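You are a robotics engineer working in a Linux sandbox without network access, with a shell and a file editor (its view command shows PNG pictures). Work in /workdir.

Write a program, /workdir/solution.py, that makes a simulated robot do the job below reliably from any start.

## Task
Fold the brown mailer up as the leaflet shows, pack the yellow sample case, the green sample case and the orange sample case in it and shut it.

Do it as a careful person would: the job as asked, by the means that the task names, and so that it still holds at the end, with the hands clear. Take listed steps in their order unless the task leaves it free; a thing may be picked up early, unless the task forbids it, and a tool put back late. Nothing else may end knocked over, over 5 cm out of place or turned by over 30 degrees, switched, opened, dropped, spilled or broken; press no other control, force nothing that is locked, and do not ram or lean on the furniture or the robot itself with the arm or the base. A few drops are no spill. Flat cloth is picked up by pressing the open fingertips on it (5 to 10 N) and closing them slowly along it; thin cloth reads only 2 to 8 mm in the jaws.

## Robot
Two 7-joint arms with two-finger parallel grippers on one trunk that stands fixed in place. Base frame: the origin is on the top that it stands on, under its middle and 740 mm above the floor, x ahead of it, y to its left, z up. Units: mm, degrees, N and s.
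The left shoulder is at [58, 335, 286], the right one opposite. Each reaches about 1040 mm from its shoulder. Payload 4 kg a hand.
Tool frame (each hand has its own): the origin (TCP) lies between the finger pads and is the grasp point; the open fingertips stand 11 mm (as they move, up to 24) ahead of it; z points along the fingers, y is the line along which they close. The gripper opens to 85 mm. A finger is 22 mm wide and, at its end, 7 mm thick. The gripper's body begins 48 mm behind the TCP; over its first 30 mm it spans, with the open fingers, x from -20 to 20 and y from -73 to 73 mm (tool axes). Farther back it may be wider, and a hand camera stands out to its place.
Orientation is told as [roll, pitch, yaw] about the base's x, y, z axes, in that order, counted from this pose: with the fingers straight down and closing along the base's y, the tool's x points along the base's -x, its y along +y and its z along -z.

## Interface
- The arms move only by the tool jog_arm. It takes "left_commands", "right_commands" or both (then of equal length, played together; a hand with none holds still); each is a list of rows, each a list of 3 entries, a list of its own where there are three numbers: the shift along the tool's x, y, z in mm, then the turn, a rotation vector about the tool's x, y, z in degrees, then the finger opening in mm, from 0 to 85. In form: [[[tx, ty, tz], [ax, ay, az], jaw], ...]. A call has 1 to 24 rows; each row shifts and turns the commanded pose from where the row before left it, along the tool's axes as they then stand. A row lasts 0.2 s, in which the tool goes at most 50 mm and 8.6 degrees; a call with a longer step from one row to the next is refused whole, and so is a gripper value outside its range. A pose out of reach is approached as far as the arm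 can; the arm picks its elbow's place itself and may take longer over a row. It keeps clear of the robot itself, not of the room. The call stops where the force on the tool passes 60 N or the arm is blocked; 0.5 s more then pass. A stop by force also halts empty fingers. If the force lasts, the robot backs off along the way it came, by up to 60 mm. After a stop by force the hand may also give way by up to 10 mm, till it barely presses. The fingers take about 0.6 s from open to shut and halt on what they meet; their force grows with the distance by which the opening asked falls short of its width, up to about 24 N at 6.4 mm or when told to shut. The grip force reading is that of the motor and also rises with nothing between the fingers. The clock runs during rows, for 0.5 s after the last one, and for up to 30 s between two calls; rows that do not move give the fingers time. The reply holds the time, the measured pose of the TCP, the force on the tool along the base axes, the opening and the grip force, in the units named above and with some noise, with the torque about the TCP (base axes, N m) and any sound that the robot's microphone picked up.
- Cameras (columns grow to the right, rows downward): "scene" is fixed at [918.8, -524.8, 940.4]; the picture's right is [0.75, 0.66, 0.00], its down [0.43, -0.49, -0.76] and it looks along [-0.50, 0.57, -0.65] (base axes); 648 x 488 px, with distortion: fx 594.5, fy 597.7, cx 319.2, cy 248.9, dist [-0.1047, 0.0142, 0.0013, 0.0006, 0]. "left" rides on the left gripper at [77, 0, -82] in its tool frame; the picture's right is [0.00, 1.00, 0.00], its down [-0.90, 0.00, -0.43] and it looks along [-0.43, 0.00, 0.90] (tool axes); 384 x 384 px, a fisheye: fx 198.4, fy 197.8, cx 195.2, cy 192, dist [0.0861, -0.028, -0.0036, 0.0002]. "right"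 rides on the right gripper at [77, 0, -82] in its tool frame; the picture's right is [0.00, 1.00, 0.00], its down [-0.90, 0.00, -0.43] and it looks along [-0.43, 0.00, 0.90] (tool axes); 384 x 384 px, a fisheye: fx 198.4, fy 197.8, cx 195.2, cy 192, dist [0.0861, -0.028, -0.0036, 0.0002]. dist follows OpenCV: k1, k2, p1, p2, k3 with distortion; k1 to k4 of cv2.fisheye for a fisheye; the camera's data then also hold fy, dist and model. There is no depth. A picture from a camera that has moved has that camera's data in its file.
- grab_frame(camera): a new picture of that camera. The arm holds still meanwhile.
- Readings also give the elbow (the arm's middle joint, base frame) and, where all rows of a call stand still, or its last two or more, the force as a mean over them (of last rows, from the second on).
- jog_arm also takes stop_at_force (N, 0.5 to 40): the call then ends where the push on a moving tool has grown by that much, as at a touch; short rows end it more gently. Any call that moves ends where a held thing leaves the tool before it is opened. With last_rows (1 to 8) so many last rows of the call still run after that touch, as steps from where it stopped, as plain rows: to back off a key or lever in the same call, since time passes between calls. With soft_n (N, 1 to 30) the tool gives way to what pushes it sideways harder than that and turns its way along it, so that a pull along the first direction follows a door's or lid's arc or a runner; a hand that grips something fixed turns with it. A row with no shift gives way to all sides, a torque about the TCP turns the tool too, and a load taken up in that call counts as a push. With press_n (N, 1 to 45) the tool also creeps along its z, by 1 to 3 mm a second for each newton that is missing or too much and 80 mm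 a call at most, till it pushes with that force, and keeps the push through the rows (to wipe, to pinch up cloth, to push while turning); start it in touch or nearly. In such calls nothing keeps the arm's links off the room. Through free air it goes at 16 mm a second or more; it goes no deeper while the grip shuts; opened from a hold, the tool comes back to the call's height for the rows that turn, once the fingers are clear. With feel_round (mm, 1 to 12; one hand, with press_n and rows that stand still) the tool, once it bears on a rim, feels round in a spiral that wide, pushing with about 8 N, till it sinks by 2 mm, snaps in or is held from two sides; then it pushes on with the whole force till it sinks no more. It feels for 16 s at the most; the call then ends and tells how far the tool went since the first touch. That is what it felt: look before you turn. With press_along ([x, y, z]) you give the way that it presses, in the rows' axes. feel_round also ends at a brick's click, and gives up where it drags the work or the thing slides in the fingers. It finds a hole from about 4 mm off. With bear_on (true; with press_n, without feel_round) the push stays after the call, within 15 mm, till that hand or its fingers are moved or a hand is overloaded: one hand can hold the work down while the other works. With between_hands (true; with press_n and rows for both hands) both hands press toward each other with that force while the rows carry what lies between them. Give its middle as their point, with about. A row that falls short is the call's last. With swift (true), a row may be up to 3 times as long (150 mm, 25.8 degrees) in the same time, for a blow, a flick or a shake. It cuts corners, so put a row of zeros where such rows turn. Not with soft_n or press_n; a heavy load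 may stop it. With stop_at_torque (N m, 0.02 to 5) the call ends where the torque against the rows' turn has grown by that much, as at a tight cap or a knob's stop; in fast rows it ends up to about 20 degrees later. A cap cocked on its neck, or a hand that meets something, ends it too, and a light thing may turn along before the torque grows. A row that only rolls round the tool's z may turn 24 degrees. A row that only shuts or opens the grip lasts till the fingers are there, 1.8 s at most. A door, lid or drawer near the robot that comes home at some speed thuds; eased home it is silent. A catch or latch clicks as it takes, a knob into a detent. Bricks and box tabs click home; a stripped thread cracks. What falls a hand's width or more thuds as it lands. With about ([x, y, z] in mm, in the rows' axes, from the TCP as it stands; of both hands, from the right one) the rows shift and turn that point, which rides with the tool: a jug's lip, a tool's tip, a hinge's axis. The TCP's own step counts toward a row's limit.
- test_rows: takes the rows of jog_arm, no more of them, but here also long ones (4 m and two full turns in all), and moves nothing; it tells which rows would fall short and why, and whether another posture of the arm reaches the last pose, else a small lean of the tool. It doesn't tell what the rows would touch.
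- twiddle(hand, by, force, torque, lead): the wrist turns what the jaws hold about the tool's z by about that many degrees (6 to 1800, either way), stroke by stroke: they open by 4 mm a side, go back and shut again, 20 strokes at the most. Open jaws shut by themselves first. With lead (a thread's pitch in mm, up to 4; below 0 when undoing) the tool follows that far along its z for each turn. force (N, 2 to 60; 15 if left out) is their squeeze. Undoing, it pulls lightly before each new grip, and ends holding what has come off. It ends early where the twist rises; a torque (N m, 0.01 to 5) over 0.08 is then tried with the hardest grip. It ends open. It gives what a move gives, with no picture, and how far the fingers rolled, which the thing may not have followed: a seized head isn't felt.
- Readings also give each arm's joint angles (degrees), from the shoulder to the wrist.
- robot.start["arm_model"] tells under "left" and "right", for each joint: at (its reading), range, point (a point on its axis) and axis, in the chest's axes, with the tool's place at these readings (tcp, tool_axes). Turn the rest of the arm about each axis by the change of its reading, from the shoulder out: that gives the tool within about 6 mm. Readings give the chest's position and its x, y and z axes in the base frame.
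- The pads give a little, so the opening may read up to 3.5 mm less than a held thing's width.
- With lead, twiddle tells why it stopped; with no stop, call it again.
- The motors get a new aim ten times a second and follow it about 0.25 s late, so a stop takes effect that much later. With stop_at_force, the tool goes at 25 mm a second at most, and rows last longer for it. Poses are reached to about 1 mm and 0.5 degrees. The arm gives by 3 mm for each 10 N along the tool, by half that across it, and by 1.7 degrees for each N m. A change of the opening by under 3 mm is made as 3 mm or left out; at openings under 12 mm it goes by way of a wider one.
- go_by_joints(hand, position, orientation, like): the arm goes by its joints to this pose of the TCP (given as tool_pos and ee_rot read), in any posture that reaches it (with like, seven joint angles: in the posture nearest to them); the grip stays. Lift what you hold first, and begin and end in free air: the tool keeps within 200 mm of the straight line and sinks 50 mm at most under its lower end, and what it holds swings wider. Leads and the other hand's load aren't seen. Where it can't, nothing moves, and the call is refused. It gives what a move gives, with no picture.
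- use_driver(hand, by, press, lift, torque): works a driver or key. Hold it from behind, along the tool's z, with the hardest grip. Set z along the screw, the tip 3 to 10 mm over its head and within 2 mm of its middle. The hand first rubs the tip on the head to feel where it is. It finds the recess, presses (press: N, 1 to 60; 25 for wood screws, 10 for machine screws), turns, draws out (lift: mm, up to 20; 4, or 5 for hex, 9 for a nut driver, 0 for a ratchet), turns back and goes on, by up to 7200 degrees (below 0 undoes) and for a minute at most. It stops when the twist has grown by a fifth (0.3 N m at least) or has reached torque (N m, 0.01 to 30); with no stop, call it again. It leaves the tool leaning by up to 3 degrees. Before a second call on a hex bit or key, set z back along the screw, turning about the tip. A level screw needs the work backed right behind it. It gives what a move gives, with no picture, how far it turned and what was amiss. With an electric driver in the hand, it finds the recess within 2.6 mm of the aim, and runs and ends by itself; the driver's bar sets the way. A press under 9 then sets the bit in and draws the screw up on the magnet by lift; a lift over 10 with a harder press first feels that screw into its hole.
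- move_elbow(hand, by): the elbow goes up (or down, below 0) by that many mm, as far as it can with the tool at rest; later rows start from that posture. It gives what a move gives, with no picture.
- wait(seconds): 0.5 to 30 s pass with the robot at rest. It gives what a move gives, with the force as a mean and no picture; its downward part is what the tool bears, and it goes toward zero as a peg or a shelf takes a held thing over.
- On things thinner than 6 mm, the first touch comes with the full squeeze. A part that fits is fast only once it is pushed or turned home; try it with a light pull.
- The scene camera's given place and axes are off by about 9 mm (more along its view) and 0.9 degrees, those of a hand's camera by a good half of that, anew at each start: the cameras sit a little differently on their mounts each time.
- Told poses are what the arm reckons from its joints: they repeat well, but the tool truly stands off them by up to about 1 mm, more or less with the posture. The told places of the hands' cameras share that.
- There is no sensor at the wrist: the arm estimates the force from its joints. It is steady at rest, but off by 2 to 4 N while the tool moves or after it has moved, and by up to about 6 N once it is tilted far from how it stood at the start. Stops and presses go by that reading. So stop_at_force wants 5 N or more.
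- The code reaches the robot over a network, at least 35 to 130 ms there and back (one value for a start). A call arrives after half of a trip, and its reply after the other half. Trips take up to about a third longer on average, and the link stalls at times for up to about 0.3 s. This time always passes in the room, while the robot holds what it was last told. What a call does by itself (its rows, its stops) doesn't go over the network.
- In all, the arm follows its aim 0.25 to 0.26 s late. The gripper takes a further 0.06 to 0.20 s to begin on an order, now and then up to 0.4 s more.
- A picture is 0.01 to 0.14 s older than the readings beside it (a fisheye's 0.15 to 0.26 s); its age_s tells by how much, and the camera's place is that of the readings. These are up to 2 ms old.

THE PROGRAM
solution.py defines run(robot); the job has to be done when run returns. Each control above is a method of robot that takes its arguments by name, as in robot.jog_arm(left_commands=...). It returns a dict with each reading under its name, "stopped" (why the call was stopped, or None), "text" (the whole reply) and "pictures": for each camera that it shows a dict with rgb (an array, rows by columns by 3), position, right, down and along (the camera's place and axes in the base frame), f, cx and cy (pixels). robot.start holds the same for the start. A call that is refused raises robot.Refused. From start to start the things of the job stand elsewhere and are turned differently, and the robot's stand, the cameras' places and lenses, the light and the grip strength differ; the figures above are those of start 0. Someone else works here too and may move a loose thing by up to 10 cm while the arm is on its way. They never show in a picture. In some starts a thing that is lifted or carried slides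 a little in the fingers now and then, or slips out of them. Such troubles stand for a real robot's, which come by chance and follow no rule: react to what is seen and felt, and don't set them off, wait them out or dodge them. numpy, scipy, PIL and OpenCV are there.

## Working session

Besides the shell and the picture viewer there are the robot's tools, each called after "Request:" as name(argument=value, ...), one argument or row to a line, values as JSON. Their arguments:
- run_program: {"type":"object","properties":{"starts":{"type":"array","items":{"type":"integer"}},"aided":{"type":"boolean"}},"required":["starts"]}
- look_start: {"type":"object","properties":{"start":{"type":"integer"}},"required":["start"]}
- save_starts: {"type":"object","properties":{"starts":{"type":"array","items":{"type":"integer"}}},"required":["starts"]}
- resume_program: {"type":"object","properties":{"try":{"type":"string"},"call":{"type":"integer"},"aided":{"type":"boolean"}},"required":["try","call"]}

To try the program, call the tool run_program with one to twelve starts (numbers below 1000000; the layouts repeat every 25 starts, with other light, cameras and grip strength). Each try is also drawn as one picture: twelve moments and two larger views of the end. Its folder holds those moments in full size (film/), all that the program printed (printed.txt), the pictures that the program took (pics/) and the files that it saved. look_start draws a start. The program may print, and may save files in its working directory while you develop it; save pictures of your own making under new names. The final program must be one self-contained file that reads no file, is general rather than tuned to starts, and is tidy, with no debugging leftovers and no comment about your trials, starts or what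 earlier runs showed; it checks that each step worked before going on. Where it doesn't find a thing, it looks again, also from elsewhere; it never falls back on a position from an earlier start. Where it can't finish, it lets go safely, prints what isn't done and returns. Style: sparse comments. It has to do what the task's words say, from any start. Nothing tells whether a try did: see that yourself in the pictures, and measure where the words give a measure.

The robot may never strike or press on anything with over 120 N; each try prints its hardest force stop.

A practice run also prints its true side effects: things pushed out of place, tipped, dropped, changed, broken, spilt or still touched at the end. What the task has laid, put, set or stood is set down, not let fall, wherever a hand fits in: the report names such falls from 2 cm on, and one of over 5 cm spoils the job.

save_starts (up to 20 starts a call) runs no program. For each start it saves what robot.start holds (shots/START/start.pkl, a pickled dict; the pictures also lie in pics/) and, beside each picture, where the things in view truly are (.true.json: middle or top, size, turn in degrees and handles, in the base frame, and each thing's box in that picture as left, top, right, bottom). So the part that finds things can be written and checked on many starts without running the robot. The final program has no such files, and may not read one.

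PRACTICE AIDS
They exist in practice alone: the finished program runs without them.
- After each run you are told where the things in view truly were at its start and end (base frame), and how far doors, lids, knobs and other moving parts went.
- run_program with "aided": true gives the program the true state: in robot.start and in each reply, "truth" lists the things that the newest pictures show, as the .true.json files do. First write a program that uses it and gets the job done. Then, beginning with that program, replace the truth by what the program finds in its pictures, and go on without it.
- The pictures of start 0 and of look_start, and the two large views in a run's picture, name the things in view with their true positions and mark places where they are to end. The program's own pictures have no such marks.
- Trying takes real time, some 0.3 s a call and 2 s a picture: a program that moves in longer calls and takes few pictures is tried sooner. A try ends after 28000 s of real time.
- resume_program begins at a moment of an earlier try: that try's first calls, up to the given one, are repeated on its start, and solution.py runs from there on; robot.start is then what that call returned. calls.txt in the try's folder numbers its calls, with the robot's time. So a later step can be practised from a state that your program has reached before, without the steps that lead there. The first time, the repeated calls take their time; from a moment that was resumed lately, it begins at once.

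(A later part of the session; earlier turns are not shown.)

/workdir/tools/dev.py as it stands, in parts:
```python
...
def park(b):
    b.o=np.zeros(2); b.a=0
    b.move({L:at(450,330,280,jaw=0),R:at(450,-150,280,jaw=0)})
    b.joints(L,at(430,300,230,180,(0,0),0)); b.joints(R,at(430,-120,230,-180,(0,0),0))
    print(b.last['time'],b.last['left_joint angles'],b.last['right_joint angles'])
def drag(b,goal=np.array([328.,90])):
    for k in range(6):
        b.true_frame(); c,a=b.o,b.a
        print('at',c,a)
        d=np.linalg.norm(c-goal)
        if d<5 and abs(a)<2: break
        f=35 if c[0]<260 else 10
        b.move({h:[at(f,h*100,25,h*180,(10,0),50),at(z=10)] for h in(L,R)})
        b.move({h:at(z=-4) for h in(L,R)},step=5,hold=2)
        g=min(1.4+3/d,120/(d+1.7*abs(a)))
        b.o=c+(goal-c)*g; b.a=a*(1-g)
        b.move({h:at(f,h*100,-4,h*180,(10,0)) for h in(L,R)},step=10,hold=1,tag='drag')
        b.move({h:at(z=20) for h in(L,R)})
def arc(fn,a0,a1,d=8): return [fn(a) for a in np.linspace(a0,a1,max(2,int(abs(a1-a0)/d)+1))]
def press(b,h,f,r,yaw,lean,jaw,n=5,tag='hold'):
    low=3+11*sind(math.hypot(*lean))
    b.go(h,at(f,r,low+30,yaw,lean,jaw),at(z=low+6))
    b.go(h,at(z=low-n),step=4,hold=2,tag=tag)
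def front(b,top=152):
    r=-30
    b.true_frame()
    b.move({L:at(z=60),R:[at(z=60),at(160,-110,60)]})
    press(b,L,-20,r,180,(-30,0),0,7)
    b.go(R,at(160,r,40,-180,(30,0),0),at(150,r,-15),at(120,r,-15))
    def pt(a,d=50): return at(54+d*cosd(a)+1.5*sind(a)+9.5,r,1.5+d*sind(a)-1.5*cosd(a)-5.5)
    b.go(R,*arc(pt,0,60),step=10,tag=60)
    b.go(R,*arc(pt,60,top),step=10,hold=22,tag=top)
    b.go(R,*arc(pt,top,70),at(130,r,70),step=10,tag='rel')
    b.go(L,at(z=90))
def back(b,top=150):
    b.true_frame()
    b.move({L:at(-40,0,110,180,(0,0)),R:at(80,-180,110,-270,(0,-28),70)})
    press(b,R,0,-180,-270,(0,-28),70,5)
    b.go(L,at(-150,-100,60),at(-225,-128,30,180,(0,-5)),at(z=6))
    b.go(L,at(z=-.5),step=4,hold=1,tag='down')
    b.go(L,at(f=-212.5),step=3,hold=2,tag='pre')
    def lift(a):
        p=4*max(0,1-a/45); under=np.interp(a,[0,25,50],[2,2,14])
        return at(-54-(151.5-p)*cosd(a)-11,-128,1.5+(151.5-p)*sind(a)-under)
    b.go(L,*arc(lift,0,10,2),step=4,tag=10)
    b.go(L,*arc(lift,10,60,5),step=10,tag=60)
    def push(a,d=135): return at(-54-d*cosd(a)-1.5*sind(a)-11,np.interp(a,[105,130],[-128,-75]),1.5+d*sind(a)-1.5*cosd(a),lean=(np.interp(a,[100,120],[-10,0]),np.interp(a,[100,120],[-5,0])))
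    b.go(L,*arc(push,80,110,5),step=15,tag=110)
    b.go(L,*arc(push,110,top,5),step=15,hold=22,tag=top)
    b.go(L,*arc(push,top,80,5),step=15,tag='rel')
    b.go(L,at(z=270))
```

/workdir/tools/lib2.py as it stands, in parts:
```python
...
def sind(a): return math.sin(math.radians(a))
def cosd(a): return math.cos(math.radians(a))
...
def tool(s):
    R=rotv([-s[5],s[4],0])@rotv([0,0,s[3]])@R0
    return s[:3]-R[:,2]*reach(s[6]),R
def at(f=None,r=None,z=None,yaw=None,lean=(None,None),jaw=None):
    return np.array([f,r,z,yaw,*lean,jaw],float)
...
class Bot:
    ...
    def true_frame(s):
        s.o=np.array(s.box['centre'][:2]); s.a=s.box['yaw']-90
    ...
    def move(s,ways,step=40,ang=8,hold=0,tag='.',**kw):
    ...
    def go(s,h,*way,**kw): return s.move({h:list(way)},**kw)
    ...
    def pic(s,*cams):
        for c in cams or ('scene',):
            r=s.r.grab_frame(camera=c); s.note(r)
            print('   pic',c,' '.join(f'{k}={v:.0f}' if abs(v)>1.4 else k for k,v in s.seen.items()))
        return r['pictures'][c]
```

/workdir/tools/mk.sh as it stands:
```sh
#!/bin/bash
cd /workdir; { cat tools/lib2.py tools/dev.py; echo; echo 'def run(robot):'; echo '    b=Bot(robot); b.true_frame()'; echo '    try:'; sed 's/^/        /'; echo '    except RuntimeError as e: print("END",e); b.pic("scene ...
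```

Request:
resume_program(
  try="024_start7",
  call=28,
  aided=true,
)

```text
start 7: the program ran to its end; ended at 107 s after 29 calls; force stops 0; side effects: mailer left inner is still touched; picture: runs/025_start7/film.png
truly, at the start (base frame, mm): brown mailer middle [239.0, 94.0, 2.0], turned 90.0 degrees; yellow sample case middle [79.0, -123.0, 9.0], turned 1.0 degrees; brown mailer inside top [235.0, 94.0, 3.0], turned 90.0 degrees; green sample case middle [149.0, -209.0, 9.0], turned 148.0 degrees; orange sample case middle [297.0, 413.0, 9.0], turned 151.0 degrees; brown mailer left front ear middle [323.0, -25.0, 2.0], turned to -0.0 degrees (shut 90.0, open 0.0); brown mailer front wall middle [324.0, 94.0, 2.0], turned to 0.0 degrees (shut 90.0, open 0.0); brown mailer left outer wall middle [239.0, -36.0, 2.0], turned to -0.0 degrees (shut 90.0, open 0.0); brown mailer left wall top middle [239.0, -71.0, 2.0], turned to 0.0 degrees (shut 90.0, open 0.0); brown mailer left inner wall middle [239.0, -105.0, 2.0], turned to 0.0 degrees (shut 90.0, open 0.0); brown mailer right front ear middle [323.0, 213.0, 2.0], turned to -0.0 degrees (shut 90.0, open 0.0); brown mailer left back ear middle [155.0, -25.0, 2.0], turned to 0.0 degrees (shut 90.0, open 0.0); brown mailer right inner wall middle [239.0, 293.0, 2.0], turned to 0.0 degrees (shut 90.0, open 0.0); brown mailer back wall middle [153.0, 94.0, 2.0], turned to -0.0 degrees (shut 90.0, open 0.0); brown mailer right wall top middle [239.0, 259.0, 2.0], turned to 0.0 degrees (shut 90.0, open 0.0); brown mailer right outer wall middle [239.0, 224.0, 2.0], turned to -0.0 degrees (shut 90.0, open 0.0)
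truly, at the end (base frame, mm): brown mailer middle [343.0, 89.0, 2.0], turned 87.0 degrees; yellow sample case middle [79.0, -123.0, 9.0], turned 1.0 degrees; brown mailer inside top [339.0, 89.0, 3.0], turned 87.0 degrees; orange sample case middle [297.0, 413.0, 9.0], turned 151.0 degrees; brown mailer left inner wall middle [333.0, -110.0, 2.0], turned to 0.3 degrees (shut 90.0, open 0.0); brown mailer left wall top middle [335.0, -75.0, 2.0], turned to -0.1 degrees (shut 90.0, open 0.0); brown mailer left outer wall middle [336.0, -41.0, 2.0], turned to -0.2 degrees (shut 90.0, open 0.0); brown mailer left lid wing middle [168.0, -13.0, 2.0], turned to 0.7 degrees (shut 90.0, open 0.0); brown mailer left front ear middle [398.0, -32.0, 31.0], turned to -8.7 degrees (shut 90.0, open 0.0); brown mailer left back ear middle [253.0, -25.0, 2.0], turned to 0.2 degrees (shut 90.0, open 0.0); brown mailer tuck flap middle [93.0, 101.0, 2.0], turned to 0.4 degrees (shut 90.0, open 0.0); brown mailer lid middle [173.0, 97.0, 2.0], turned to 0.1 degrees (shut 90.0, open 0.0); brown mailer front wall middle [400.0, 86.0, 33.0], turned to 83.3 degrees (shut 90.0, open 0.0); brown mailer back wall middle [257.0, 93.0, 2.0], turned to -0.1 degrees (shut 90.0, open 0.0); brown mailer right lid wing middle [179.0, 208.0, 2.0], turned to 0.3 degrees (shut 90.0, open 0.0); leaflet middle [-184.0, 5.0, 133.0], turned 88.0 degrees
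truly, parts that move: brown mailer left front ear turns from 90 (shut) to 0 (open) degrees: -0 at the start, -22.8 to 0.9 on the way, -8.7 at the end; brown mailer front wall turns from 90 (shut) to 0 (open) degrees: 0 at the start, -1.3 to 144.8 on the way, 83.3 at the end; brown mailer left outer wall turns from 90 (shut) to 0 (open) degrees: -0 at the start, -0.5 to 0.1 on the way, -0.2 at the end; brown mailer left wall top turns from 90 (shut) to 0 (open) degrees: 0 at the start, -0.2 to 0.6 on the way, -0.1 at the end; brown mailer left inner wall turns from 90 (shut) to 0 (open) degrees: 0 at the start, 0 to 0.4 on the way, 0.3 at the end; brown mailer right front ear turns from 90 (shut) to 0 (open) degrees: -0 at the start, -22.8 to 1.1 on the way, -8.8 at the end; brown mailer left back ear turns from 90 (shut) to 0 (open) degrees: 0 at the start, 0 to 0.2 on the way, 0.2 at the end; brown mailer right inner wall turns from 90 (shut) to 0 (open) degrees: 0 at the start, 0 to 0 on the way, -0 at the end
73s pre 4 2 L(-214.4 -127.2 0.3) F(-2 1 -2) g0 | lfe=-9 F=83 | (0 0) 0 
74s 3 L(-213.8 -127.2 7.1) F(-4 -0 -3) g0 | lfe=-9 B=2 F=83 | (0 0) 0 
76s 7 L(-212.7 -127.9 18.9) F(-1 -0 -2) g0 | lfe=-9 F=83 | (1 0) 0 
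78s 12 L(-210.6 -128.0 31.1) F(-1 -1 -2) g0 | lfe=-9 F=83 | (1 0) 0 
79s off L(-230.8 -127.7 30.8) F(-1 1 -3) g0 | lfe=-9 F=83 | (1 0) 0 
83s pre 8 2 L(-211.9 -126.8 0.2) F(-5 -0 0) g0 | lfe=-9 F=83 | (2 0) -1 
85s 3 L(-211.5 -126.5 6.8) F(-4 0 -2) g0 | lw=2 lfe=-9 B=2 F=83 | (3 0) -1 
87s 7 L(-210.4 -126.3 16.9) F(-3 0 -3) g0 | lw=3 lfe=-9 L=3 B=4 F=83 | (3 0) -1 
89s 12 L(-208.0 -127.0 29.8) F(-3 -0 -1) g0 | lw=6 lfe=-9 L=5 B=7 F=83 | (4 0) -1 
90s off L(-230.8 -127.3 30.6) F(-0 1 -3) g0 | lfe=-9 F=83 | (4 0) -1 
94s pre 8 10 L(-212.3 -126.5 0.5) F(-6 1 -2) g0 | lfe=-9 F=83 | (2 0) 0 
95s 3 L(-211.6 -127.2 7.9) F(-6 1 -4) g0 | lw=2 lfe=-9 B=2 F=83 | (2 0) -1 
96s 7 L(-210.5 -127.0 17.4) F(-4 0 0) g0 | lw=3 lfe=-9 L=3 B=4 F=83 | (2 0) -1 
97s 12 L(-208.4 -127.2 30.0) F(-4 2 -4) g0 | lw=6 lfe=-9 L=5 B=7 F=83 | (3 0) -1 
98s off L(-230.2 -127.8 31.1) F(-1 2 -2) g0 | lfe=-9 F=83 | (3 0) -1 
103s pre 12 4 L(-209.2 -126.7 0.4) F(-5 1 -2) g0 | lfe=-9 F=83 | (5 -1) 0 
104s 3 L(-208.2 -126.6 7.7) F(-5 0 -2) g0 | lfe=-9 B=2 F=83 | (6 -1) -1 
105s 7 L(-206.8 -127.3 17.3) F(-5 0 -2) g0 | lw=3 lfe=-9 L=3 B=4 F=83 | (6 -1) -1 
107s 12 L(-204.7 -127.0 29.0) F(-5 1 -3) g0 | lw=5 lfe=-9 L=5 B=7 F=83 | (7 -1) -1 
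107s off L(-231.2 -127.7 29.4) F(0 -0 -1) g0 | lfe=-9 F=83 | (7 -1) -1
```

```bash
cd /workdir && python3 - <<'E'
s=open('tools/dev.py').read()
a=s.index('def back')
s=s[:a]+'''def back(b,top=150):
    b.true_frame()
    b.move({L:at(-40,0,110,180,(0,0)),R:at(80,-180,110,-270,(0,-28),70)})
    press(b,R,0,-180,-270,(0,-28),70,5)
    back2(b,top)
def back2(b,top=150):
    b.go(L,at(-150,-100,60,180,(0,0)),at(-225,-128,30),at(z=6))
    b.go(L,at(z=-.5),step=4,hold=1)
    b.go(L,at(f=-207.5),step=3,hold=2,tag='pre')
    f0=-51
    def lift(a):
        d=152-np.interp(a,[5,20],[6,4])
        return at(f0-d*cosd(a)-11,-128,d*sind(a)-.5)
    b.go(L,*arc(lift,0,20,5),step=8,tag=20)
    b.go(L,*arc(lift,20,48,5),step=10,tag=48)
    def push(a,d=132): return at(f0-d*cosd(a)-1.5*sind(a)-11,np.interp(a,[105,130],[-128,-75]),1.5+d*sind(a)-1.5*cosd(a),lean=(np.interp(a,[100,120],[-10,0]),0))
    b.go(L,push(75),step=12,tag=75)
    b.go(L,*arc(push,75,110,5),step=15,tag=110)
    b.go(L,*arc(push,110,top,5),step=15,hold=22,tag=top)
    b.go(L,*arc(push,top,75,5),step=15,tag='rel')
    b.go(L,at(r=-160),at(z=270))
'''
open('tools/dev.py','w').write(s)
E
tools/mk.sh <<'E'
b.cmd[R][3]=-270
back2(b); b.pic('scene','right')
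E
```

```text
(no output)
```

Request:
resume_program(
  try="024_start7",
  call=28,
  aided=true,
)

```text
start 7: the program ran to its end; ended at 96 s after 13 calls; force stops 0; side effects: mailer left inner is still touched; picture: runs/026_start7/film.png
truly, at the start (base frame, mm): brown mailer middle [239.0, 94.0, 2.0], turned 90.0 degrees; yellow sample case middle [79.0, -123.0, 9.0], turned 1.0 degrees; brown mailer inside top [235.0, 94.0, 3.0], turned 90.0 degrees; green sample case middle [149.0, -209.0, 9.0], turned 148.0 degrees; orange sample case middle [297.0, 413.0, 9.0], turned 151.0 degrees; brown mailer left front ear middle [323.0, -25.0, 2.0], turned to -0.0 degrees (shut 90.0, open 0.0); brown mailer front wall middle [324.0, 94.0, 2.0], turned to 0.0 degrees (shut 90.0, open 0.0); brown mailer left outer wall middle [239.0, -36.0, 2.0], turned to -0.0 degrees (shut 90.0, open 0.0); brown mailer left wall top middle [239.0, -71.0, 2.0], turned to 0.0 degrees (shut 90.0, open 0.0); brown mailer left inner wall middle [239.0, -105.0, 2.0], turned to 0.0 degrees (shut 90.0, open 0.0); brown mailer right front ear middle [323.0, 213.0, 2.0], turned to -0.0 degrees (shut 90.0, open 0.0); brown mailer left back ear middle [155.0, -25.0, 2.0], turned to 0.0 degrees (shut 90.0, open 0.0); brown mailer right inner wall middle [239.0, 293.0, 2.0], turned to 0.0 degrees (shut 90.0, open 0.0); brown mailer back wall middle [153.0, 94.0, 2.0], turned to -0.0 degrees (shut 90.0, open 0.0); brown mailer right wall top middle [239.0, 259.0, 2.0], turned to 0.0 degrees (shut 90.0, open 0.0); brown mailer right outer wall middle [239.0, 224.0, 2.0], turned to -0.0 degrees (shut 90.0, open 0.0)
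truly, at the end (base frame, mm): brown mailer middle [331.0, 90.0, 2.0], turned 89.0 degrees; yellow sample case middle [79.0, -123.0, 9.0], turned 1.0 degrees; brown mailer inside top [327.0, 90.0, 3.0], turned 89.0 degrees; green sample case middle [149.0, -209.0, 9.0], turned 148.0 degrees; orange sample case middle [297.0, 413.0, 9.0], turned 151.0 degrees; brown mailer left inner wall middle [329.0, -109.0, 2.0], turned to 0.3 degrees (shut 90.0, open 0.0); brown mailer left wall top middle [329.0, -75.0, 2.0], turned to -0.0 degrees (shut 90.0, open 0.0); brown mailer left outer wall middle [330.0, -40.0, 2.0], turned to -0.3 degrees (shut 90.0, open 0.0); brown mailer left front ear middle [391.0, -29.0, 31.0], turned to -8.7 degrees (shut 90.0, open 0.0); brown mailer left back ear middle [246.0, -28.0, 2.0], turned to 0.2 degrees (shut 90.0, open 0.0); brown mailer left lid wing middle [160.0, -18.0, 2.0], turned to 0.2 degrees (shut 90.0, open 0.0); brown mailer front wall middle [389.0, 89.0, 33.0], turned to 83.3 degrees (shut 90.0, open 0.0); brown mailer back wall middle [246.0, 91.0, 2.0], turned to -0.0 degrees (shut 90.0, open 0.0); brown mailer lid middle [162.0, 92.0, 2.0], turned to 0.4 degrees (shut 90.0, open 0.0); red cord reel middle [260.0, -375.0, 15.0], turned 90.0 degrees; brown mailer right front ear middle [394.0, 208.0, 31.0], turned to -8.7 degrees (shut 90.0, open 0.0)
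truly, parts that move: brown mailer left front ear turns from 90 (shut) to 0 (open) degrees: -0 at the start, -8.8 to -0 on the way, -8.7 at the end; brown mailer front wall turns from 90 (shut) to 0 (open) degrees: 0 at the start, 0 to 83.4 on the way, 83.3 at the end; brown mailer left outer wall turns from 90 (shut) to 0 (open) degrees: -0 at the start, -0.5 to -0 on the way, -0.3 at the end; brown mailer left wall top turns from 90 (shut) to 0 (open) degrees: 0 at the start, -0.2 to 0 on the way, -0 at the end; brown mailer left inner wall turns from 90 (shut) to 0 (open) degrees: 0 at the start, 0 to 0.4 on the way, 0.3 at the end; brown mailer right front ear turns from 90 (shut) to 0 (open) degrees: -0 at the start, -8.8 to -0 on the way, -8.7 at the end; brown mailer left back ear turns from 90 (shut) to 0 (open) degrees: 0 at the start, 0 to 0.2 on the way, 0.2 at the end; brown mailer right inner wall turns from 90 (shut) to 0 (open) degrees: 0 at the start, 0 to 0 on the way, 0 at the end
72s pre L(-211.4 -126.6 0.2) F(-5 1 -2) g0 | lfe=-9 F=83 | (3 0) -1 
74s 20 L(-202.1 -127.8 50.7) F(-0 2 -2) g0 | lfe=-9 F=83 | (4 0) -1 
77s 48 L(-161.5 -127.2 110.9) F(1 -1 -3) g0 | lfe=-9 F=83 | (4 0) -1 
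79s 75 L(-98.4 -127.8 129.2) F(0 1 -3) g0 | lfe=-9 F=83 | (3 0) -1 
81s 110 L(-19.1 -117.8 126.5) F(0 1 -1) g0 | lfe=-9 F=83 rfe=-9 | (3 0) -1 
90s 150 L(50.8 -75.2 69.0) F(-0 0 -1) g0 | lfe=-9 F=83 rfe=-9 | (3 0) -1 
94s rel L(-98.5 -128.5 129.5) F(3 0 -3) g0 | lfe=-9 F=83 | (3 0) -1 
   pic scene li lt lo lfe=-9 lbe lw F=83 B L rfe=-9
   pic right li lt lo lfe=-9 lbe lw F=83 B L rfe=-9
```

```bash
cd /workdir && python3 - <<'E'
s=open('tools/dev.py').read()
a=s.index('def back2')
s=s[:a]+'''def back2(b,top=150):
    r=-122
    b.go(L,at(-150,-100,60,180,(0,0)),at(-228,r,30),at(z=6))
    b.go(L,at(z=-.5),step=4,hold=1)
    b.go(L,at(f=-209),step=3,hold=2,tag='pre')
    f0=-51
    def lift(a):
        d=147
        return at(f0-d*cosd(a)-11,r,d*sind(a)-.5)
    for a in(0,8,16,24): b.go(L,*arc(lift,a,a+8,4),step=8,tag=a+8)
    b.go(L,at(f=-230),step=10,hold=2,tag='off')
    b.go(L,at(r=-128,z=8,lean=(-5,0)))
    def ride(a):
        d=148.5
        return at(f0-d*cosd(a)-11+2,-128,max(8,d*sind(a)-22))
    b.go(L,ride(12),step=5,tag='on')
    for a in(12,28,44): b.go(L,*arc(ride,a,a+16,4),step=8,tag=a+16)
    def push(a,d=132): return at(f0-d*cosd(a)-1.5*sind(a)-11,np.interp(a,[105,130],[-128,-75]),1.5+d*sind(a)-1.5*cosd(a),lean=(np.interp(a,[100,120],[-10,0]),0))
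    b.go(L,push(75),step=12,tag=75)
    b.go(L,*arc(push,75,110,5),step=15,tag=110)
    b.go(L,*arc(push,110,top,5),step=15,hold=22,tag=top)
    b.go(L,*arc(push,top,75,5),step=15,tag='rel')
    b.go(L,at(r=-160),at(z=270))
'''
open('tools/dev.py','w').write(s)
E
tools/mk.sh <<'E'
b.cmd[R][3]=-270
back2(b); b.pic('scene','right')
E
```

```text
(no output)
```

Request:
resume_program(
  try="024_start7",
  call=28,
  aided=true,
)

```text
start 7: the program ran to its end; ended at 108 s after 21 calls; force stops 0; side effects: mailer left inner is still touched; picture: runs/027_start7/film.png
truly, at the start (base frame, mm): brown mailer middle [239.0, 94.0, 2.0], turned 90.0 degrees; yellow sample case middle [79.0, -123.0, 9.0], turned 1.0 degrees; brown mailer inside top [235.0, 94.0, 3.0], turned 90.0 degrees; green sample case middle [149.0, -209.0, 9.0], turned 148.0 degrees; orange sample case middle [297.0, 413.0, 9.0], turned 151.0 degrees; brown mailer left front ear middle [323.0, -25.0, 2.0], turned to -0.0 degrees (shut 90.0, open 0.0); brown mailer front wall middle [324.0, 94.0, 2.0], turned to 0.0 degrees (shut 90.0, open 0.0); brown mailer left outer wall middle [239.0, -36.0, 2.0], turned to -0.0 degrees (shut 90.0, open 0.0); brown mailer left wall top middle [239.0, -71.0, 2.0], turned to 0.0 degrees (shut 90.0, open 0.0); brown mailer left inner wall middle [239.0, -105.0, 2.0], turned to 0.0 degrees (shut 90.0, open 0.0); brown mailer right front ear middle [323.0, 213.0, 2.0], turned to -0.0 degrees (shut 90.0, open 0.0); brown mailer left back ear middle [155.0, -25.0, 2.0], turned to 0.0 degrees (shut 90.0, open 0.0); brown mailer right inner wall middle [239.0, 293.0, 2.0], turned to 0.0 degrees (shut 90.0, open 0.0); brown mailer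 back wall middle [153.0, 94.0, 2.0], turned to -0.0 degrees (shut 90.0, open 0.0); brown mailer right wall top middle [239.0, 259.0, 2.0], turned to 0.0 degrees (shut 90.0, open 0.0); brown mailer right outer wall middle [239.0, 224.0, 2.0], turned to -0.0 degrees (shut 90.0, open 0.0)
truly, at the end (base frame, mm): brown mailer middle [333.0, 90.0, 2.0], turned 89.0 degrees; yellow sample case middle [79.0, -123.0, 9.0], turned 1.0 degrees; brown mailer inside top [329.0, 90.0, 3.0], turned 89.0 degrees; green sample case middle [149.0, -209.0, 9.0], turned 148.0 degrees; orange sample case middle [297.0, 413.0, 9.0], turned 151.0 degrees; brown mailer left inner wall middle [329.0, -109.0, 2.0], turned to 0.3 degrees (shut 90.0, open 0.0); brown mailer left wall top middle [330.0, -75.0, 2.0], turned to -0.1 degrees (shut 90.0, open 0.0); brown mailer left outer wall middle [331.0, -40.0, 2.0], turned to -0.2 degrees (shut 90.0, open 0.0); brown mailer left front ear middle [392.0, -30.0, 31.0], turned to -8.7 degrees (shut 90.0, open 0.0); brown mailer left back ear middle [247.0, -27.0, 2.0], turned to 0.2 degrees (shut 90.0, open 0.0); brown mailer left lid wing middle [162.0, -17.0, 2.0], turned to 0.3 degrees (shut 90.0, open 0.0); brown mailer front wall middle [391.0, 89.0, 33.0], turned to 83.3 degrees (shut 90.0, open 0.0); brown mailer back wall middle [248.0, 92.0, 2.0], turned to -0.0 degrees (shut 90.0, open 0.0); brown mailer lid middle [164.0, 93.0, 2.0], turned to 0.3 degrees (shut 90.0, open 0.0); red cord reel middle [260.0, -375.0, 15.0], turned 90.0 degrees; brown mailer right front ear middle [397.0, 207.0, 31.0], turned to -8.7 degrees (shut 90.0, open 0.0)
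truly, parts that move: brown mailer left front ear turns from 90 (shut) to 0 (open) degrees: -0 at the start, -8.8 to -0 on the way, -8.7 at the end; brown mailer front wall turns from 90 (shut) to 0 (open) degrees: 0 at the start, 0 to 83.4 on the way, 83.3 at the end; brown mailer left outer wall turns from 90 (shut) to 0 (open) degrees: -0 at the start, -0.4 to -0 on the way, -0.2 at the end; brown mailer left wall top turns from 90 (shut) to 0 (open) degrees: 0 at the start, -0.2 to 0 on the way, -0.1 at the end; brown mailer left inner wall turns from 90 (shut) to 0 (open) degrees: 0 at the start, 0 to 0.4 on the way, 0.3 at the end; brown mailer right front ear turns from 90 (shut) to 0 (open) degrees: -0 at the start, -8.8 to -0 on the way, -8.7 at the end; brown mailer left back ear turns from 90 (shut) to 0 (open) degrees: 0 at the start, 0 to 0.2 on the way, 0.2 at the end; brown mailer right inner wall turns from 90 (shut) to 0 (open) degrees: 0 at the start, 0 to 0 on the way, 0 at the end
72s pre L(-212.7 -120.2 0.3) F(-6 -0 -3) g0 | lfe=-9 F=83 | (4 0) -1 
74s 8 L(-210.6 -121.5 20.6) F(-3 2 -3) g0 | lw=3 lfe=-9 L=4 B=5 F=83 | (5 0) -1 
76s 16 L(-204.3 -121.7 40.3) F(-1 -0 -3) g0 | lfe=-9 F=83 | (6 0) -1 
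77s 24 L(-197.2 -122.0 60.2) F(0 1 -2) g0 | lfe=-9 F=83 | (6 0) -1 
79s 32 L(-187.8 -121.9 78.5) F(-2 1 -2) g0 | lfe=-9 F=83 | (6 0) -1 
80s off L(-231.0 -121.4 78.7) F(0 -0 -2) g0 | lfe=-9 F=83 | (6 0) -1 
83s on L(-206.8 -127.7 9.3) F(0 1 -1) g0 | lfe=-9 F=83 | (5 0) -1 
85s 28 L(-192.0 -127.9 48.7) F(-2 -2 -3) g0 | lfe=-9 F=83 | (5 0) -1 
88s 44 L(-167.8 -128.3 81.4) F(-0 -0 -2) g0 | lfe=-9 F=83 | (5 0) -1 
90s 60 L(-135.4 -128.2 107.4) F(0 1 -4) g0 | lfe=-9 F=83 | (5 0) -1 
91s 75 L(-97.9 -127.8 129.8) F(0 0 -2) g0 | lfe=-9 F=83 | (5 0) -1 
94s 110 L(-19.4 -116.9 126.2) F(-2 -0 -3) g0 | lfe=-9 F=83 rfe=-9 | (5 0) -1 
102s 150 L(50.2 -74.4 68.0) F(1 2 -1) g0 | lfe=-9 F=83 rfe=-9 | (5 0) -1 
107s rel L(-98.8 -127.3 129.5) F(0 0 -3) g0 | lfe=-9 F=83 | (5 0) -1 
   pic scene li lt lo lfe=-9 lbe lw F=83 B L rfe=-9
   pic right li lt lo lfe=-9 lbe lw F=83 B L rfe=-9
```

```bash
cd /workdir && tools/mk.sh <<'E'
b.cmd[R][3]=-270
b.go(R,at(z=120),at(10,-50,120,-180,(0,-20),0))
press(b,R,10,-50,-180,(0,-20),0,7)
b.go(L,at(-150,-100,60,180,(0,0)))
n=np.array([cosd(18),sind(18)])
for pre,top in((5,16),(8,24)):
    b.true_frame()
    c=np.array([-207.,-118])
    def lift(a,p):
        e=c+n*p; d=-54-e[0]; e[0]=-54-d*cosd(a)
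        return at(*(e-11*n),d*sind(a)-.5)
    b.go(L,at(*(c-22*n),30,198),at(z=6))
    b.go(L,at(z=-.5),step=4,hold=1)
    b.go(L,lift(0,pre),step=3,hold=2,tag=f'pre {pre}')
    for a in range(0,top,8): b.go(L,*arc(lambda a:lift(a,pre),a,a+8,4),step=8,tag=a+8)
    b.go(L,at(f=-230),step=10,hold=2,tag='off')
E
```

```text
(no output)
```

Request:
resume_program(
  try="024_start7",
  call=28,
  aided=true,
)

```text
start 7: the program ran to its end; ended at 96 s after 17 calls; force stops 0; side effects: mailer is still touched; picture: runs/028_start7/film.png
truly, at the start (base frame, mm): brown mailer middle [239.0, 94.0, 2.0], turned 90.0 degrees; yellow sample case middle [79.0, -123.0, 9.0], turned 1.0 degrees; brown mailer inside top [235.0, 94.0, 3.0], turned 90.0 degrees; green sample case middle [149.0, -209.0, 9.0], turned 148.0 degrees; orange sample case middle [297.0, 413.0, 9.0], turned 151.0 degrees; brown mailer left front ear middle [323.0, -25.0, 2.0], turned to -0.0 degrees (shut 90.0, open 0.0); brown mailer front wall middle [324.0, 94.0, 2.0], turned to 0.0 degrees (shut 90.0, open 0.0); brown mailer left outer wall middle [239.0, -36.0, 2.0], turned to -0.0 degrees (shut 90.0, open 0.0); brown mailer left wall top middle [239.0, -71.0, 2.0], turned to 0.0 degrees (shut 90.0, open 0.0); brown mailer left inner wall middle [239.0, -105.0, 2.0], turned to 0.0 degrees (shut 90.0, open 0.0); brown mailer right front ear middle [323.0, 213.0, 2.0], turned to -0.0 degrees (shut 90.0, open 0.0); brown mailer left back ear middle [155.0, -25.0, 2.0], turned to 0.0 degrees (shut 90.0, open 0.0); brown mailer right inner wall middle [239.0, 293.0, 2.0], turned to 0.0 degrees (shut 90.0, open 0.0); brown mailer back wall middle [153.0, 94.0, 2.0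], turned to -0.0 degrees (shut 90.0, open 0.0); brown mailer right wall top middle [239.0, 259.0, 2.0], turned to 0.0 degrees (shut 90.0, open 0.0); brown mailer right outer wall middle [239.0, 224.0, 2.0], turned to -0.0 degrees (shut 90.0, open 0.0)
truly, at the end (base frame, mm): brown mailer middle [331.0, 92.0, 2.0], turned 90.0 degrees; yellow sample case middle [79.0, -123.0, 9.0], turned 1.0 degrees; brown mailer inside top [327.0, 92.0, 3.0], turned 90.0 degrees; green sample case middle [149.0, -209.0, 9.0], turned 148.0 degrees; orange sample case middle [297.0, 413.0, 9.0], turned 151.0 degrees; brown mailer left outer wall middle [331.0, -38.0, 2.0], turned to 0.0 degrees (shut 90.0, open 0.0); brown mailer front wall middle [389.0, 92.0, 33.0], turned to 83.3 degrees (shut 90.0, open 0.0); brown mailer left front ear middle [392.0, -27.0, 31.0], turned to -8.7 degrees (shut 90.0, open 0.0); brown mailer left lid wing middle [161.0, -18.0, 2.0], turned to -0.2 degrees (shut 90.0, open 0.0); brown mailer left wall top middle [331.0, -73.0, 2.0], turned to -0.0 degrees (shut 90.0, open 0.0); brown mailer left back ear middle [247.0, -26.0, 2.0], turned to 0.2 degrees (shut 90.0, open 0.0); brown mailer back wall middle [246.0, 92.0, 2.0], turned to 0.7 degrees (shut 90.0, open 0.0); brown mailer left inner wall middle [331.0, -107.0, 2.0], turned to 0.0 degrees (shut 90.0, open 0.0); brown mailer tuck flap middle [82.0, 93.0, 2.0], turned to 0.3 degrees (shut 90.0, open 0.0); brown mailer lid middle [162.0, 93.0, 2.0], turned to -1.0 degrees (shut 90.0, open 0.0); brown mailer right front ear middle [393.0, 210.0, 31.0], turned to -8.7 degrees (shut 90.0, open 0.0)
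truly, parts that move: brown mailer left front ear turns from 90 (shut) to 0 (open) degrees: -0 at the start, -8.8 to -0 on the way, -8.7 at the end; brown mailer front wall turns from 90 (shut) to 0 (open) degrees: 0 at the start, 0 to 83.4 on the way, 83.3 at the end; brown mailer left outer wall turns from 90 (shut) to 0 (open) degrees: -0 at the start, -0 to -0 on the way, 0 at the end; brown mailer left wall top turns from 90 (shut) to 0 (open) degrees: 0 at the start, 0 to 0 on the way, -0 at the end; brown mailer left inner wall turns from 90 (shut) to 0 (open) degrees: 0 at the start, 0 to 0 on the way, 0 at the end; brown mailer right front ear turns from 90 (shut) to 0 (open) degrees: -0 at the start, -8.8 to -0 on the way, -8.7 at the end; brown mailer left back ear turns from 90 (shut) to 0 (open) degrees: 0 at the start, 0 to 0.2 on the way, 0.2 at the end; brown mailer right inner wall turns from 90 (shut) to 0 (open) degrees: 0 at the start, 0 to 0 on the way, 0 at the end
74s hold R(9.4 -50.7 3.0) F(-4 -4 17) g0 | F=83 lfe=-9 rfe=-9 | (0 0) 0 
80s pre 5 L(-215.3 -120.3 0.5) F(-3 0 -1) g0 | F=83 lfe=-9 rfe=-9 | (0 0) 0 
82s 8 L(-213.3 -120.0 20.9) F(-3 -0 -3) g0 | lw=3 F=83 lfe=-9 B=5 L=3 rfe=-9 | (1 1) 0 
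84s 16 L(-207.0 -119.8 41.3) F(-0 1 -2) g0 | F=83 lfe=-9 rfe=-9 | (1 1) 0 
85s off L(-230.1 -119.3 41.1) F(-1 -0 -1) g0 | F=83 lfe=-9 rfe=-9 | (1 1) 0 
90s pre 8 L(-213.6 -119.9 0.4) F(-6 -1 -3) g0 | F=83 lfe=-9 rfe=-9 | (2 1) 0 
91s 8 L(-212.1 -119.8 20.5) F(-6 -0 -2) g0 | lw=4 F=83 lfe=-9 B=5 L=4 rfe=-9 | (2 1) 0 
93s 16 L(-207.3 -119.6 40.4) F(-6 -2 -3) g0 | lw=7 F=83 lfe=-9 B=10 L=8 rfe=-9 | (2 1) 0 
94s 24 L(-200.4 -119.2 59.2) F(-3 -1 -3) g0 | lw=10 F=83 lfe=-9 B=14 L=12 rfe=-9 | (2 1) 0 
96s off L(-230.4 -119.2 59.2) F(-0 -1 -2) g0 | F=83 lfe=-9 rfe=-9 | (2 1) 0
```

```bash
cd /workdir && python3 - <<'E'
s=open('tools/dev.py').read()
a=s.index('def front')
s=s[:a]+'''def under(hinge,length,a,lean,s=15):
    c=max(a,90-lean)
    u=hinge+length*cosd(a)+1.5*sind(a)-s*cosd(c)+11*cosd(lean)
    return u,1.5+length*sind(a)-1.5*cosd(a)-s*sind(c)-11*sind(lean)
def precrease(b,top=75):
    b.true_frame(); r=35
    b.move({R:at(z=60),L:[at(z=60),at(160,130,60)]})
    press(b,R,-98,0,-180,(-15,0),0,7)
    def pt(a):
        f,z=under(-54,171.8,a,45); return at(f,r,z)
    b.go(L,at(165,r,30,180,(45,0),0),at(150,r,-28),pt(-3))
    b.go(L,*arc(pt,-3,30),step=15,tag=30)
    b.go(L,*arc(pt,30,top),step=15,hold=15,tag=top)
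    b.go(L,*arc(pt,top,30),step=15,tag='rel')
    b.go(L,at(f=135),at(z=170),at(50,r,170,lean=(15,0)))
    b.go(R,at(z=30),at(-90,-150,200,lean=(0,0)),tag='free')
    def pt(a): return at(-54+150*cosd(a),r,8+150*sind(a))
    b.go(L,*arc(pt,55,0),step=10,tag='flip')
    b.go(L,at(z=60),tag='done')
def front(b,top=148):
    r=35
    b.true_frame()
    b.move({L:at(160,130,60),R:at(-20,-30,160)})
    press(b,R,-20,0,-180,(-20,0),0,7)
    def pt(a):
        lean=np.interp(a,[45,100],[45,28]); f,z=under(54,63.8,a,lean,14); return at(f,r,z,lean=(lean,0))
    b.go(L,at(165,r,30,180,(45,0),0),at(150,r,-28),pt(-6))
    b.go(L,*arc(pt,-6,60),step=10,tag=60)
    b.go(L,*arc(pt,60,top),step=10,hold=22,tag=top)
    b.go(L,*arc(pt,top,70),at(130,r,70),step=10,tag='rel')
    b.go(R,at(z=120))
def back(b,top=150):
    b.true_frame()
    b.go(R,at(80,-180,120,-270,(0,-28),70))
    press(b,R,0,-180,-270,(0,-28),70,5)
    def push(a):
        lean=np.interp(a,[100,120],[-10,0]); r=np.interp(a,[105,130],[-128,-75])
        u,z=under(54,151.5,a,-lean,20); return at(-u,r,z,lean=(lean,0))
    p=push(30)
    b.go(L,at(60,0,200,180,(0,0)),at(-150,-128,200),at(p[0]-8,-128,160,lean=(-10,0)),at(z=p[2]),tag='behind')
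    b.go(L,*arc(push,30,60,5),step=15,tag=60)
    b.go(L,*arc(push,60,110,5),step=15,tag=110)
    b.go(L,*arc(push,110,top,5),step=15,hold=22,tag=top)
    b.go(L,*arc(push,top,75,5),step=15,tag='rel')
    b.go(L,at(z=270))
'''
s=s.replace("f=35 if c[0]<260 else 10","f=30 if c[0]<215 else 0").replace("g=min(1.4+3/d,120/(d+1.7*abs(a)))","g=min(1.15+5/d,120/(d+1.7*abs(a)))")
open('tools/dev.py','w').write(s)
E
tools/mk.sh <<'E'
park(b); drag(b); b.pic('right'); precrease(b); b.pic('left'); front(b); b.pic('left'); back(b); b.pic('scene','right')
E
```

```text
(no output)
```

Request:
run_program(
  starts=[7],
  aided=true,
)

```text
start 7: the program ran to its end; ended at 116 s after 49 calls; force stops 0; side effects: mailer left inner is still touched; picture: runs/029_start7/film.png
truly, at the start (base frame, mm): brown mailer middle [239.0, 94.0, 2.0], turned 90.0 degrees; yellow sample case middle [79.0, -123.0, 9.0], turned 1.0 degrees; brown mailer inside top [235.0, 94.0, 3.0], turned 90.0 degrees; green sample case middle [149.0, -209.0, 9.0], turned 148.0 degrees; orange sample case middle [297.0, 413.0, 9.0], turned 151.0 degrees; brown mailer left front ear middle [323.0, -25.0, 2.0], turned to -0.0 degrees (shut 90.0, open 0.0); brown mailer front wall middle [324.0, 94.0, 2.0], turned to 0.0 degrees (shut 90.0, open 0.0); brown mailer left outer wall middle [239.0, -36.0, 2.0], turned to -0.0 degrees (shut 90.0, open 0.0); brown mailer left wall top middle [239.0, -71.0, 2.0], turned to 0.0 degrees (shut 90.0, open 0.0); brown mailer left inner wall middle [239.0, -105.0, 2.0], turned to 0.0 degrees (shut 90.0, open 0.0); brown mailer right front ear middle [323.0, 213.0, 2.0], turned to -0.0 degrees (shut 90.0, open 0.0); brown mailer left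 back ear middle [155.0, -25.0, 2.0], turned to 0.0 degrees (shut 90.0, open 0.0); brown mailer right inner wall middle [239.0, 293.0, 2.0], turned to 0.0 degrees (shut 90.0, open 0.0); brown mailer back wall middle [153.0, 94.0, 2.0], turned to -0.0 degrees (shut 90.0, open 0.0); brown mailer right wall top middle [239.0, 259.0, 2.0], turned to 0.0 degrees (shut 90.0, open 0.0); brown mailer right outer wall middle [239.0, 224.0, 2.0], turned to -0.0 degrees (shut 90.0, open 0.0)
truly, at the end (base frame, mm): brown mailer middle [314.0, 91.0, 3.0], turned 89.0 degrees; yellow sample case middle [79.0, -123.0, 9.0], turned 1.0 degrees; brown mailer inside top [310.0, 91.0, 5.0], turned 89.0 degrees; green sample case middle [149.0, -209.0, 9.0], turned 148.0 degrees; orange sample case middle [297.0, 413.0, 9.0], turned 151.0 degrees; brown mailer left inner wall middle [310.0, -108.0, 3.0], turned to 1.7 degrees (shut 90.0, open 0.0); brown mailer left wall top middle [311.0, -74.0, 3.0], turned to -1.8 degrees (shut 90.0, open 0.0); brown mailer left outer wall middle [311.0, -39.0, 3.0], turned to -0.0 degrees (shut 90.0, open 0.0); brown mailer left front ear middle [371.0, -29.0, 35.0], turned to -0.9 degrees (shut 90.0, open 0.0); brown mailer left back ear middle [230.0, -26.0, 14.0], turned to 0.1 degrees (shut 90.0, open 0.0); brown mailer left lid wing middle [152.0, -16.0, 48.0], turned to 0.2 degrees (shut 90.0, open 0.0); brown mailer front wall middle [374.0, 90.0, 36.0], turned to 78.0 degrees (shut 90.0, open 0.0); brown mailer back wall middle [231.0, 93.0, 14.0], turned to 25.9 degrees (shut 90.0, open 0.0); brown mailer lid middle [154.0, 95.0, 48.0], turned to -0.7 degrees (shut 90.0, open 0.0); red cord reel middle [260.0, -375.0, 15.0], turned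 90.0 degrees; brown mailer tuck flap middle [81.0, 96.0, 79.0], turned to -0.0 degrees (shut 90.0, open 0.0)
truly, parts that move: brown mailer left front ear turns from 90 (shut) to 0 (open) degrees: -0 at the start, -12.3 to -0 on the way, -0.9 at the end; brown mailer front wall turns from 90 (shut) to 0 (open) degrees: 0 at the start, 0 to 140.9 on the way, 78 at the end; brown mailer left outer wall turns from 90 (shut) to 0 (open) degrees: -0 at the start, -1.2 to 2.9 on the way, -0 at the end; brown mailer left wall top turns from 90 (shut) to 0 (open) degrees: 0 at the start, -4.6 to 0.5 on the way, -1.8 at the end; brown mailer left inner wall turns from 90 (shut) to 0 (open) degrees: 0 at the start, -0.1 to 4.7 on the way, 1.7 at the end; brown mailer right front ear turns from 90 (shut) to 0 (open) degrees: -0 at the start, -12.3 to -0 on the way, -0.9 at the end; brown mailer left back ear turns from 90 (shut) to 0 (open) degrees: 0 at the start, 0 to 0.1 on the way, 0.1 at the end; brown mailer right inner wall turns from 90 (shut) to 0 (open) degrees: 0 at the start, 0 to 0 on the way, -0 at the end
19.8 [-3.0, 12.4, -8.9, 103.0, 1.9, 65.0, -6.9] [30.8, 18.8, 1.8, 93.7, -0.5, 67.6, -28.8]
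at [239.  94.] 0.0
27s drag L(-1.4 100.4 -0.7) F(-1 0 6) g56 R(-1.9 -97.5 0.4) F(-5 2 11) g55 |  | (-23 3) 0 
at [323.  92.] 0.0
32s drag L(-4.5 101.8 3.5) F(-8 2 21) g53 R(-3.4 -97.5 3.4) F(-7 0 18) g52 |  | (-5 3) 0 
at [329.  91.] 0.0
   pic right lo ro lt rt lfe rfe lbe rbe li ri F
39s hold R(-97.6 0.7 4.9) F(-2 -1 13) g0 |  | (0 0) 0 
44s 30 L(93.0 35.3 68.4) F(2 -1 -1) g0 | B=14 F=5 L=11 | (-6 0) 0 25
50s 75 L(-3.9 35.1 144.9) F(3 1 -2) g0 | B=63 F=5 L=9 | (-38 0) 0 72
53s rel L(93.1 34.9 67.9) F(0 -0 -2) g0 | B=30 | (-7 0) 0 30
57s free R(-89.4 -150.1 201.1) F(0 0 1) g0 |  | (-7 0) 0 30
62s flip L(96.6 34.8 8.2) F(1 -2 -3) g0 | B=29 | (1 0) 0 
63s done L(97.0 35.0 60.5) F(2 -0 -4) g0 | B=29 | (1 0) 0 
   pic left F rfe ro lfe lw rt B=29 ri lo lbe rbe
68s hold R(-18.9 0.2 6.1) F(-1 -4 14) g0 | B=29 | (0 0) 0 
72s 60 L(92.2 35.8 37.3) F(6 -0 -4) g0 | F=23 B=28 ro=3 lo=3 | (-2 0) 0 14
80s 148 L(26.1 35.1 28.2) F(4 1 5) g0 | F=141 B=28 rfe=-12 lfe=-12 | (0 1) 0 
84s rel L(131.5 34.9 70.8) F(2 -2 -3) g0 | B=28 F=81 | (0 1) 0 
   pic left F=81 rfe lfe B=28 ro lo rbe lbe L rt lt
93s hold R(-0.3 -178.2 8.0) F(0 2 22) g78 | li=4 lt=-5 F=81 B=27 | (-3 -1) -3 13
97s behind L(-200.4 -127.3 54.0) F(1 0 -1) g0 | li=5 lt=-5 B=27 F=81 | (-4 -1) -3 13
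98s 60 L(-137.4 -127.8 111.2) F(0 -2 -4) g0 | li=5 lt=-5 B=27 F=81 | (-4 -1) -3 13
102s 110 L(-19.6 -117.2 125.4) F(-2 -0 -1) g0 | li=5 lt=-5 F=81 B=27 | (-4 -1) -3 13
110s 150 L(49.1 -75.2 68.5) F(-0 1 -2) g0 | li=2 lt=-2 F=78 B=26 | (-8 0) -1 2
114s rel L(-100.6 -127.9 126.5) F(-1 -1 -2) g0 | li=2 lt=-2 B=26 F=78 | (-8 0) -1 2
   pic scene li=2 lt=-2 lo lfe lbe lw F=78 B=26 L T
   pic right li=2 lt=-2 lo lfe lbe lw F=78 B=26 L T
```

```bash
cd /workdir && python3 - <<'E'
s=open('tools/dev.py').read()
s=s.replace("    low=3+11*sind(math.hypot(*lean))\n","    Q=tool(at(0,0,0,yaw,lean,jaw))[1]; low=3+11*abs(Q[2,0])+(jaw/2+5)*abs(Q[2,1])\n")
s=s.replace("def precrease(b,top=75)","def precrease(b,top=82)").replace("press(b,R,-98,0,-180,(-15,0),0,7)","press(b,R,-88,0,-90,(-15,0),0,8)").replace("press(b,R,-20,0,-180,(-20,0),0,7)","press(b,R,-12,0,-90,(-20,0),0,8)")
s=s.replace("b.go(L,*arc(pt,30,top),step=15,hold=15,tag=top)","b.go(L,*arc(pt,30,top),step=15,hold=20,tag=top)").replace("b.go(L,at(f=135),at(z=170),at(50,r,170,lean=(15,0)))","b.go(L,at(f=135),at(z=180),at(20,r,180,lean=(15,0)))").replace("b.go(L,*arc(pt,55,0),step=10,tag='flip')","b.go(L,*arc(pt,62,0),step=10,tag='flip')")
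s=s.replace("p=push(30)","p=push(34)").replace("arc(push,30,60,5)","arc(push,34,60,5)")
open('tools/dev.py','w').write(s)
E
grep -n grab runs/029_start7/calls.txt; tools/mk.sh <<'E'
precrease(b); b.pic('left'); front(b); b.pic('left'); back(b); b.pic('scene','right')
E
```

```text
14:14 34.0 s grab_frame
27:27 63.2 s grab_frame
37:37 85.7 s grab_frame
48:48 115.8 s grab_frame
49:49 115.9 s grab_frame
```

Request:
resume_program(
  try="029_start7",
  call=14,
  aided=true,
)

```text
start 7: the program ran to its end; ended at 123 s after 36 calls; force stops 0; side effects: mailer left inner is still touched; picture: runs/030_start7/film.png
truly, at the start (base frame, mm): brown mailer middle [239.0, 94.0, 2.0], turned 90.0 degrees; yellow sample case middle [79.0, -123.0, 9.0], turned 1.0 degrees; brown mailer inside top [235.0, 94.0, 3.0], turned 90.0 degrees; green sample case middle [149.0, -209.0, 9.0], turned 148.0 degrees; orange sample case middle [297.0, 413.0, 9.0], turned 151.0 degrees; brown mailer left front ear middle [323.0, -25.0, 2.0], turned to -0.0 degrees (shut 90.0, open 0.0); brown mailer front wall middle [324.0, 94.0, 2.0], turned to 0.0 degrees (shut 90.0, open 0.0); brown mailer left outer wall middle [239.0, -36.0, 2.0], turned to -0.0 degrees (shut 90.0, open 0.0); brown mailer left wall top middle [239.0, -71.0, 2.0], turned to 0.0 degrees (shut 90.0, open 0.0); brown mailer left inner wall middle [239.0, -105.0, 2.0], turned to 0.0 degrees (shut 90.0, open 0.0); brown mailer right front ear middle [323.0, 213.0, 2.0], turned to -0.0 degrees (shut 90.0, open 0.0); brown mailer left back ear middle [155.0, -25.0, 2.0], turned to 0.0 degrees (shut 90.0, open 0.0); brown mailer right inner wall middle [239.0, 293.0, 2.0], turned to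 0.0 degrees (shut 90.0, open 0.0); brown mailer back wall middle [153.0, 94.0, 2.0], turned to -0.0 degrees (shut 90.0, open 0.0); brown mailer right wall top middle [239.0, 259.0, 2.0], turned to 0.0 degrees (shut 90.0, open 0.0); brown mailer right outer wall middle [239.0, 224.0, 2.0], turned to -0.0 degrees (shut 90.0, open 0.0)
truly, at the end (base frame, mm): brown mailer middle [330.0, 92.0, 2.0], turned 91.0 degrees; yellow sample case middle [79.0, -123.0, 9.0], turned 1.0 degrees; brown mailer inside top [326.0, 92.0, 3.0], turned 91.0 degrees; green sample case middle [149.0, -209.0, 9.0], turned 148.0 degrees; orange sample case middle [297.0, 413.0, 9.0], turned 151.0 degrees; brown mailer left inner wall middle [332.0, -107.0, 2.0], turned to 0.4 degrees (shut 90.0, open 0.0); brown mailer left wall top middle [332.0, -73.0, 2.0], turned to 0.0 degrees (shut 90.0, open 0.0); brown mailer left outer wall middle [331.0, -38.0, 2.0], turned to -0.6 degrees (shut 90.0, open 0.0); brown mailer left front ear middle [390.0, -26.0, 32.0], turned to -0.7 degrees (shut 90.0, open 0.0); brown mailer left back ear middle [254.0, -28.0, 21.0], turned to 0.1 degrees (shut 90.0, open 0.0); brown mailer left lid wing middle [196.0, -14.0, 86.0], turned to 39.9 degrees (shut 90.0, open 0.0); brown mailer front wall middle [389.0, 92.0, 33.0], turned to 81.7 degrees (shut 90.0, open 0.0); brown mailer back wall middle [251.0, 91.0, 21.0], turned to 38.5 degrees (shut 90.0, open 0.0); brown mailer tuck flap middle [123.0, 90.0, 123.0], turned to -1.2 degrees (shut 90.0, open 0.0); brown mailer lid middle [186.0, 90.0, 74.0], turned to 0.2 degrees (shut 90.0, open 0.0); red cord reel middle [260.0, -375.0, 15.0], turned 90.0 degrees
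truly, parts that move: brown mailer left front ear turns from 90 (shut) to 0 (open) degrees: -0 at the start, -14.1 to -0 on the way, -0.7 at the end; brown mailer front wall turns from 90 (shut) to 0 (open) degrees: 0 at the start, 0 to 141.7 on the way, 81.7 at the end; brown mailer left outer wall turns from 90 (shut) to 0 (open) degrees: -0 at the start, -0.6 to 0.3 on the way, -0.6 at the end; brown mailer left wall top turns from 90 (shut) to 0 (open) degrees: 0 at the start, -0.2 to 0.5 on the way, 0 at the end; brown mailer left inner wall turns from 90 (shut) to 0 (open) degrees: 0 at the start, 0 to 0.4 on the way, 0.4 at the end; brown mailer right front ear turns from 90 (shut) to 0 (open) degrees: -0 at the start, -14.1 to -0 on the way, -0.7 at the end; brown mailer left back ear turns from 90 (shut) to 0 (open) degrees: 0 at the start, 0 to 0.1 on the way, 0.1 at the end; brown mailer right inner wall turns from 90 (shut) to 0 (open) degrees: 0 at the start, 0 to 0 on the way, -0 at the end
41s hold R(-88.1 0.5 2.6) F(-3 -3 14) g0 |  | (0 0) 0 
45s 30 L(93.3 34.8 68.1) F(4 1 -2) g0 | B=27 F=6 | (-6 0) 0 28
53s 82 L(-21.9 34.5 149.1) F(4 1 -3) g0 | B=80 F=5 | (-45 0) 0 80
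56s rel L(93.5 34.7 67.6) F(4 1 -2) g0 | B=40 | (-13 0) 0 41
61s free R(-90.5 -149.5 200.4) F(0 0 0) g0 | B=40 | (-12 0) 0 40
67s flip L(97.4 34.4 7.6) F(1 -0 -1) g0 | B=38 | (2 0) 0 
68s done L(97.4 34.7 60.5) F(1 0 -3) g0 | B=38 | (2 0) 0 
   pic left F rfe ro lw lfe rt B=38 lbe rbe ri lo
73s hold R(-11.5 0.1 3.2) F(-3 -3 15) g0 | B=38 | (0 0) 0 
78s 60 L(91.7 35.2 36.0) F(4 -0 -4) g0 | F=56 B=38 | (-1 1) 1 
86s 148 L(25.0 34.3 27.8) F(4 -0 7) g0 | F=142 B=38 rfe=-14 lfe=-14 | (-1 1) 1 
89s rel L(131.2 34.7 69.9) F(3 1 -3) g0 | B=38 F=82 | (-1 1) 1 
   pic left F=82 B=38 rfe L lbe rbe lfe lw rw T lo
100s hold R(-0.2 -179.0 6.8) F(-1 -0 12) g72 | F=82 B=38 | (0 0) 0 
104s behind L(-194.7 -128.6 63.0) F(0 -1 -2) g0 | B=37 F=82 | (0 0) 0 
105s 60 L(-136.8 -128.7 110.5) F(-3 0 -2) g0 | lw=9 B=58 F=82 | (0 0) 0 
108s 110 L(-19.6 -118.7 124.8) F(-2 -2 0) g0 | lw=67 L=6 B=87 F=82 | (0 0) 0 
116s 150 L(49.9 -75.1 68.6) F(-1 -2 -3) g0 | F=82 B=38 lw=40 | (0 0) 0 
121s rel L(-100.2 -128.5 126.1) F(-1 -0 -1) g0 | lw=40 B=38 F=82 | (0 0) 0 
   pic scene li lt lo lfe lbe lw=40 F=82 B=38 T L
   pic right li lt lo lfe lbe lw=40 F=82 B=38 T L
```

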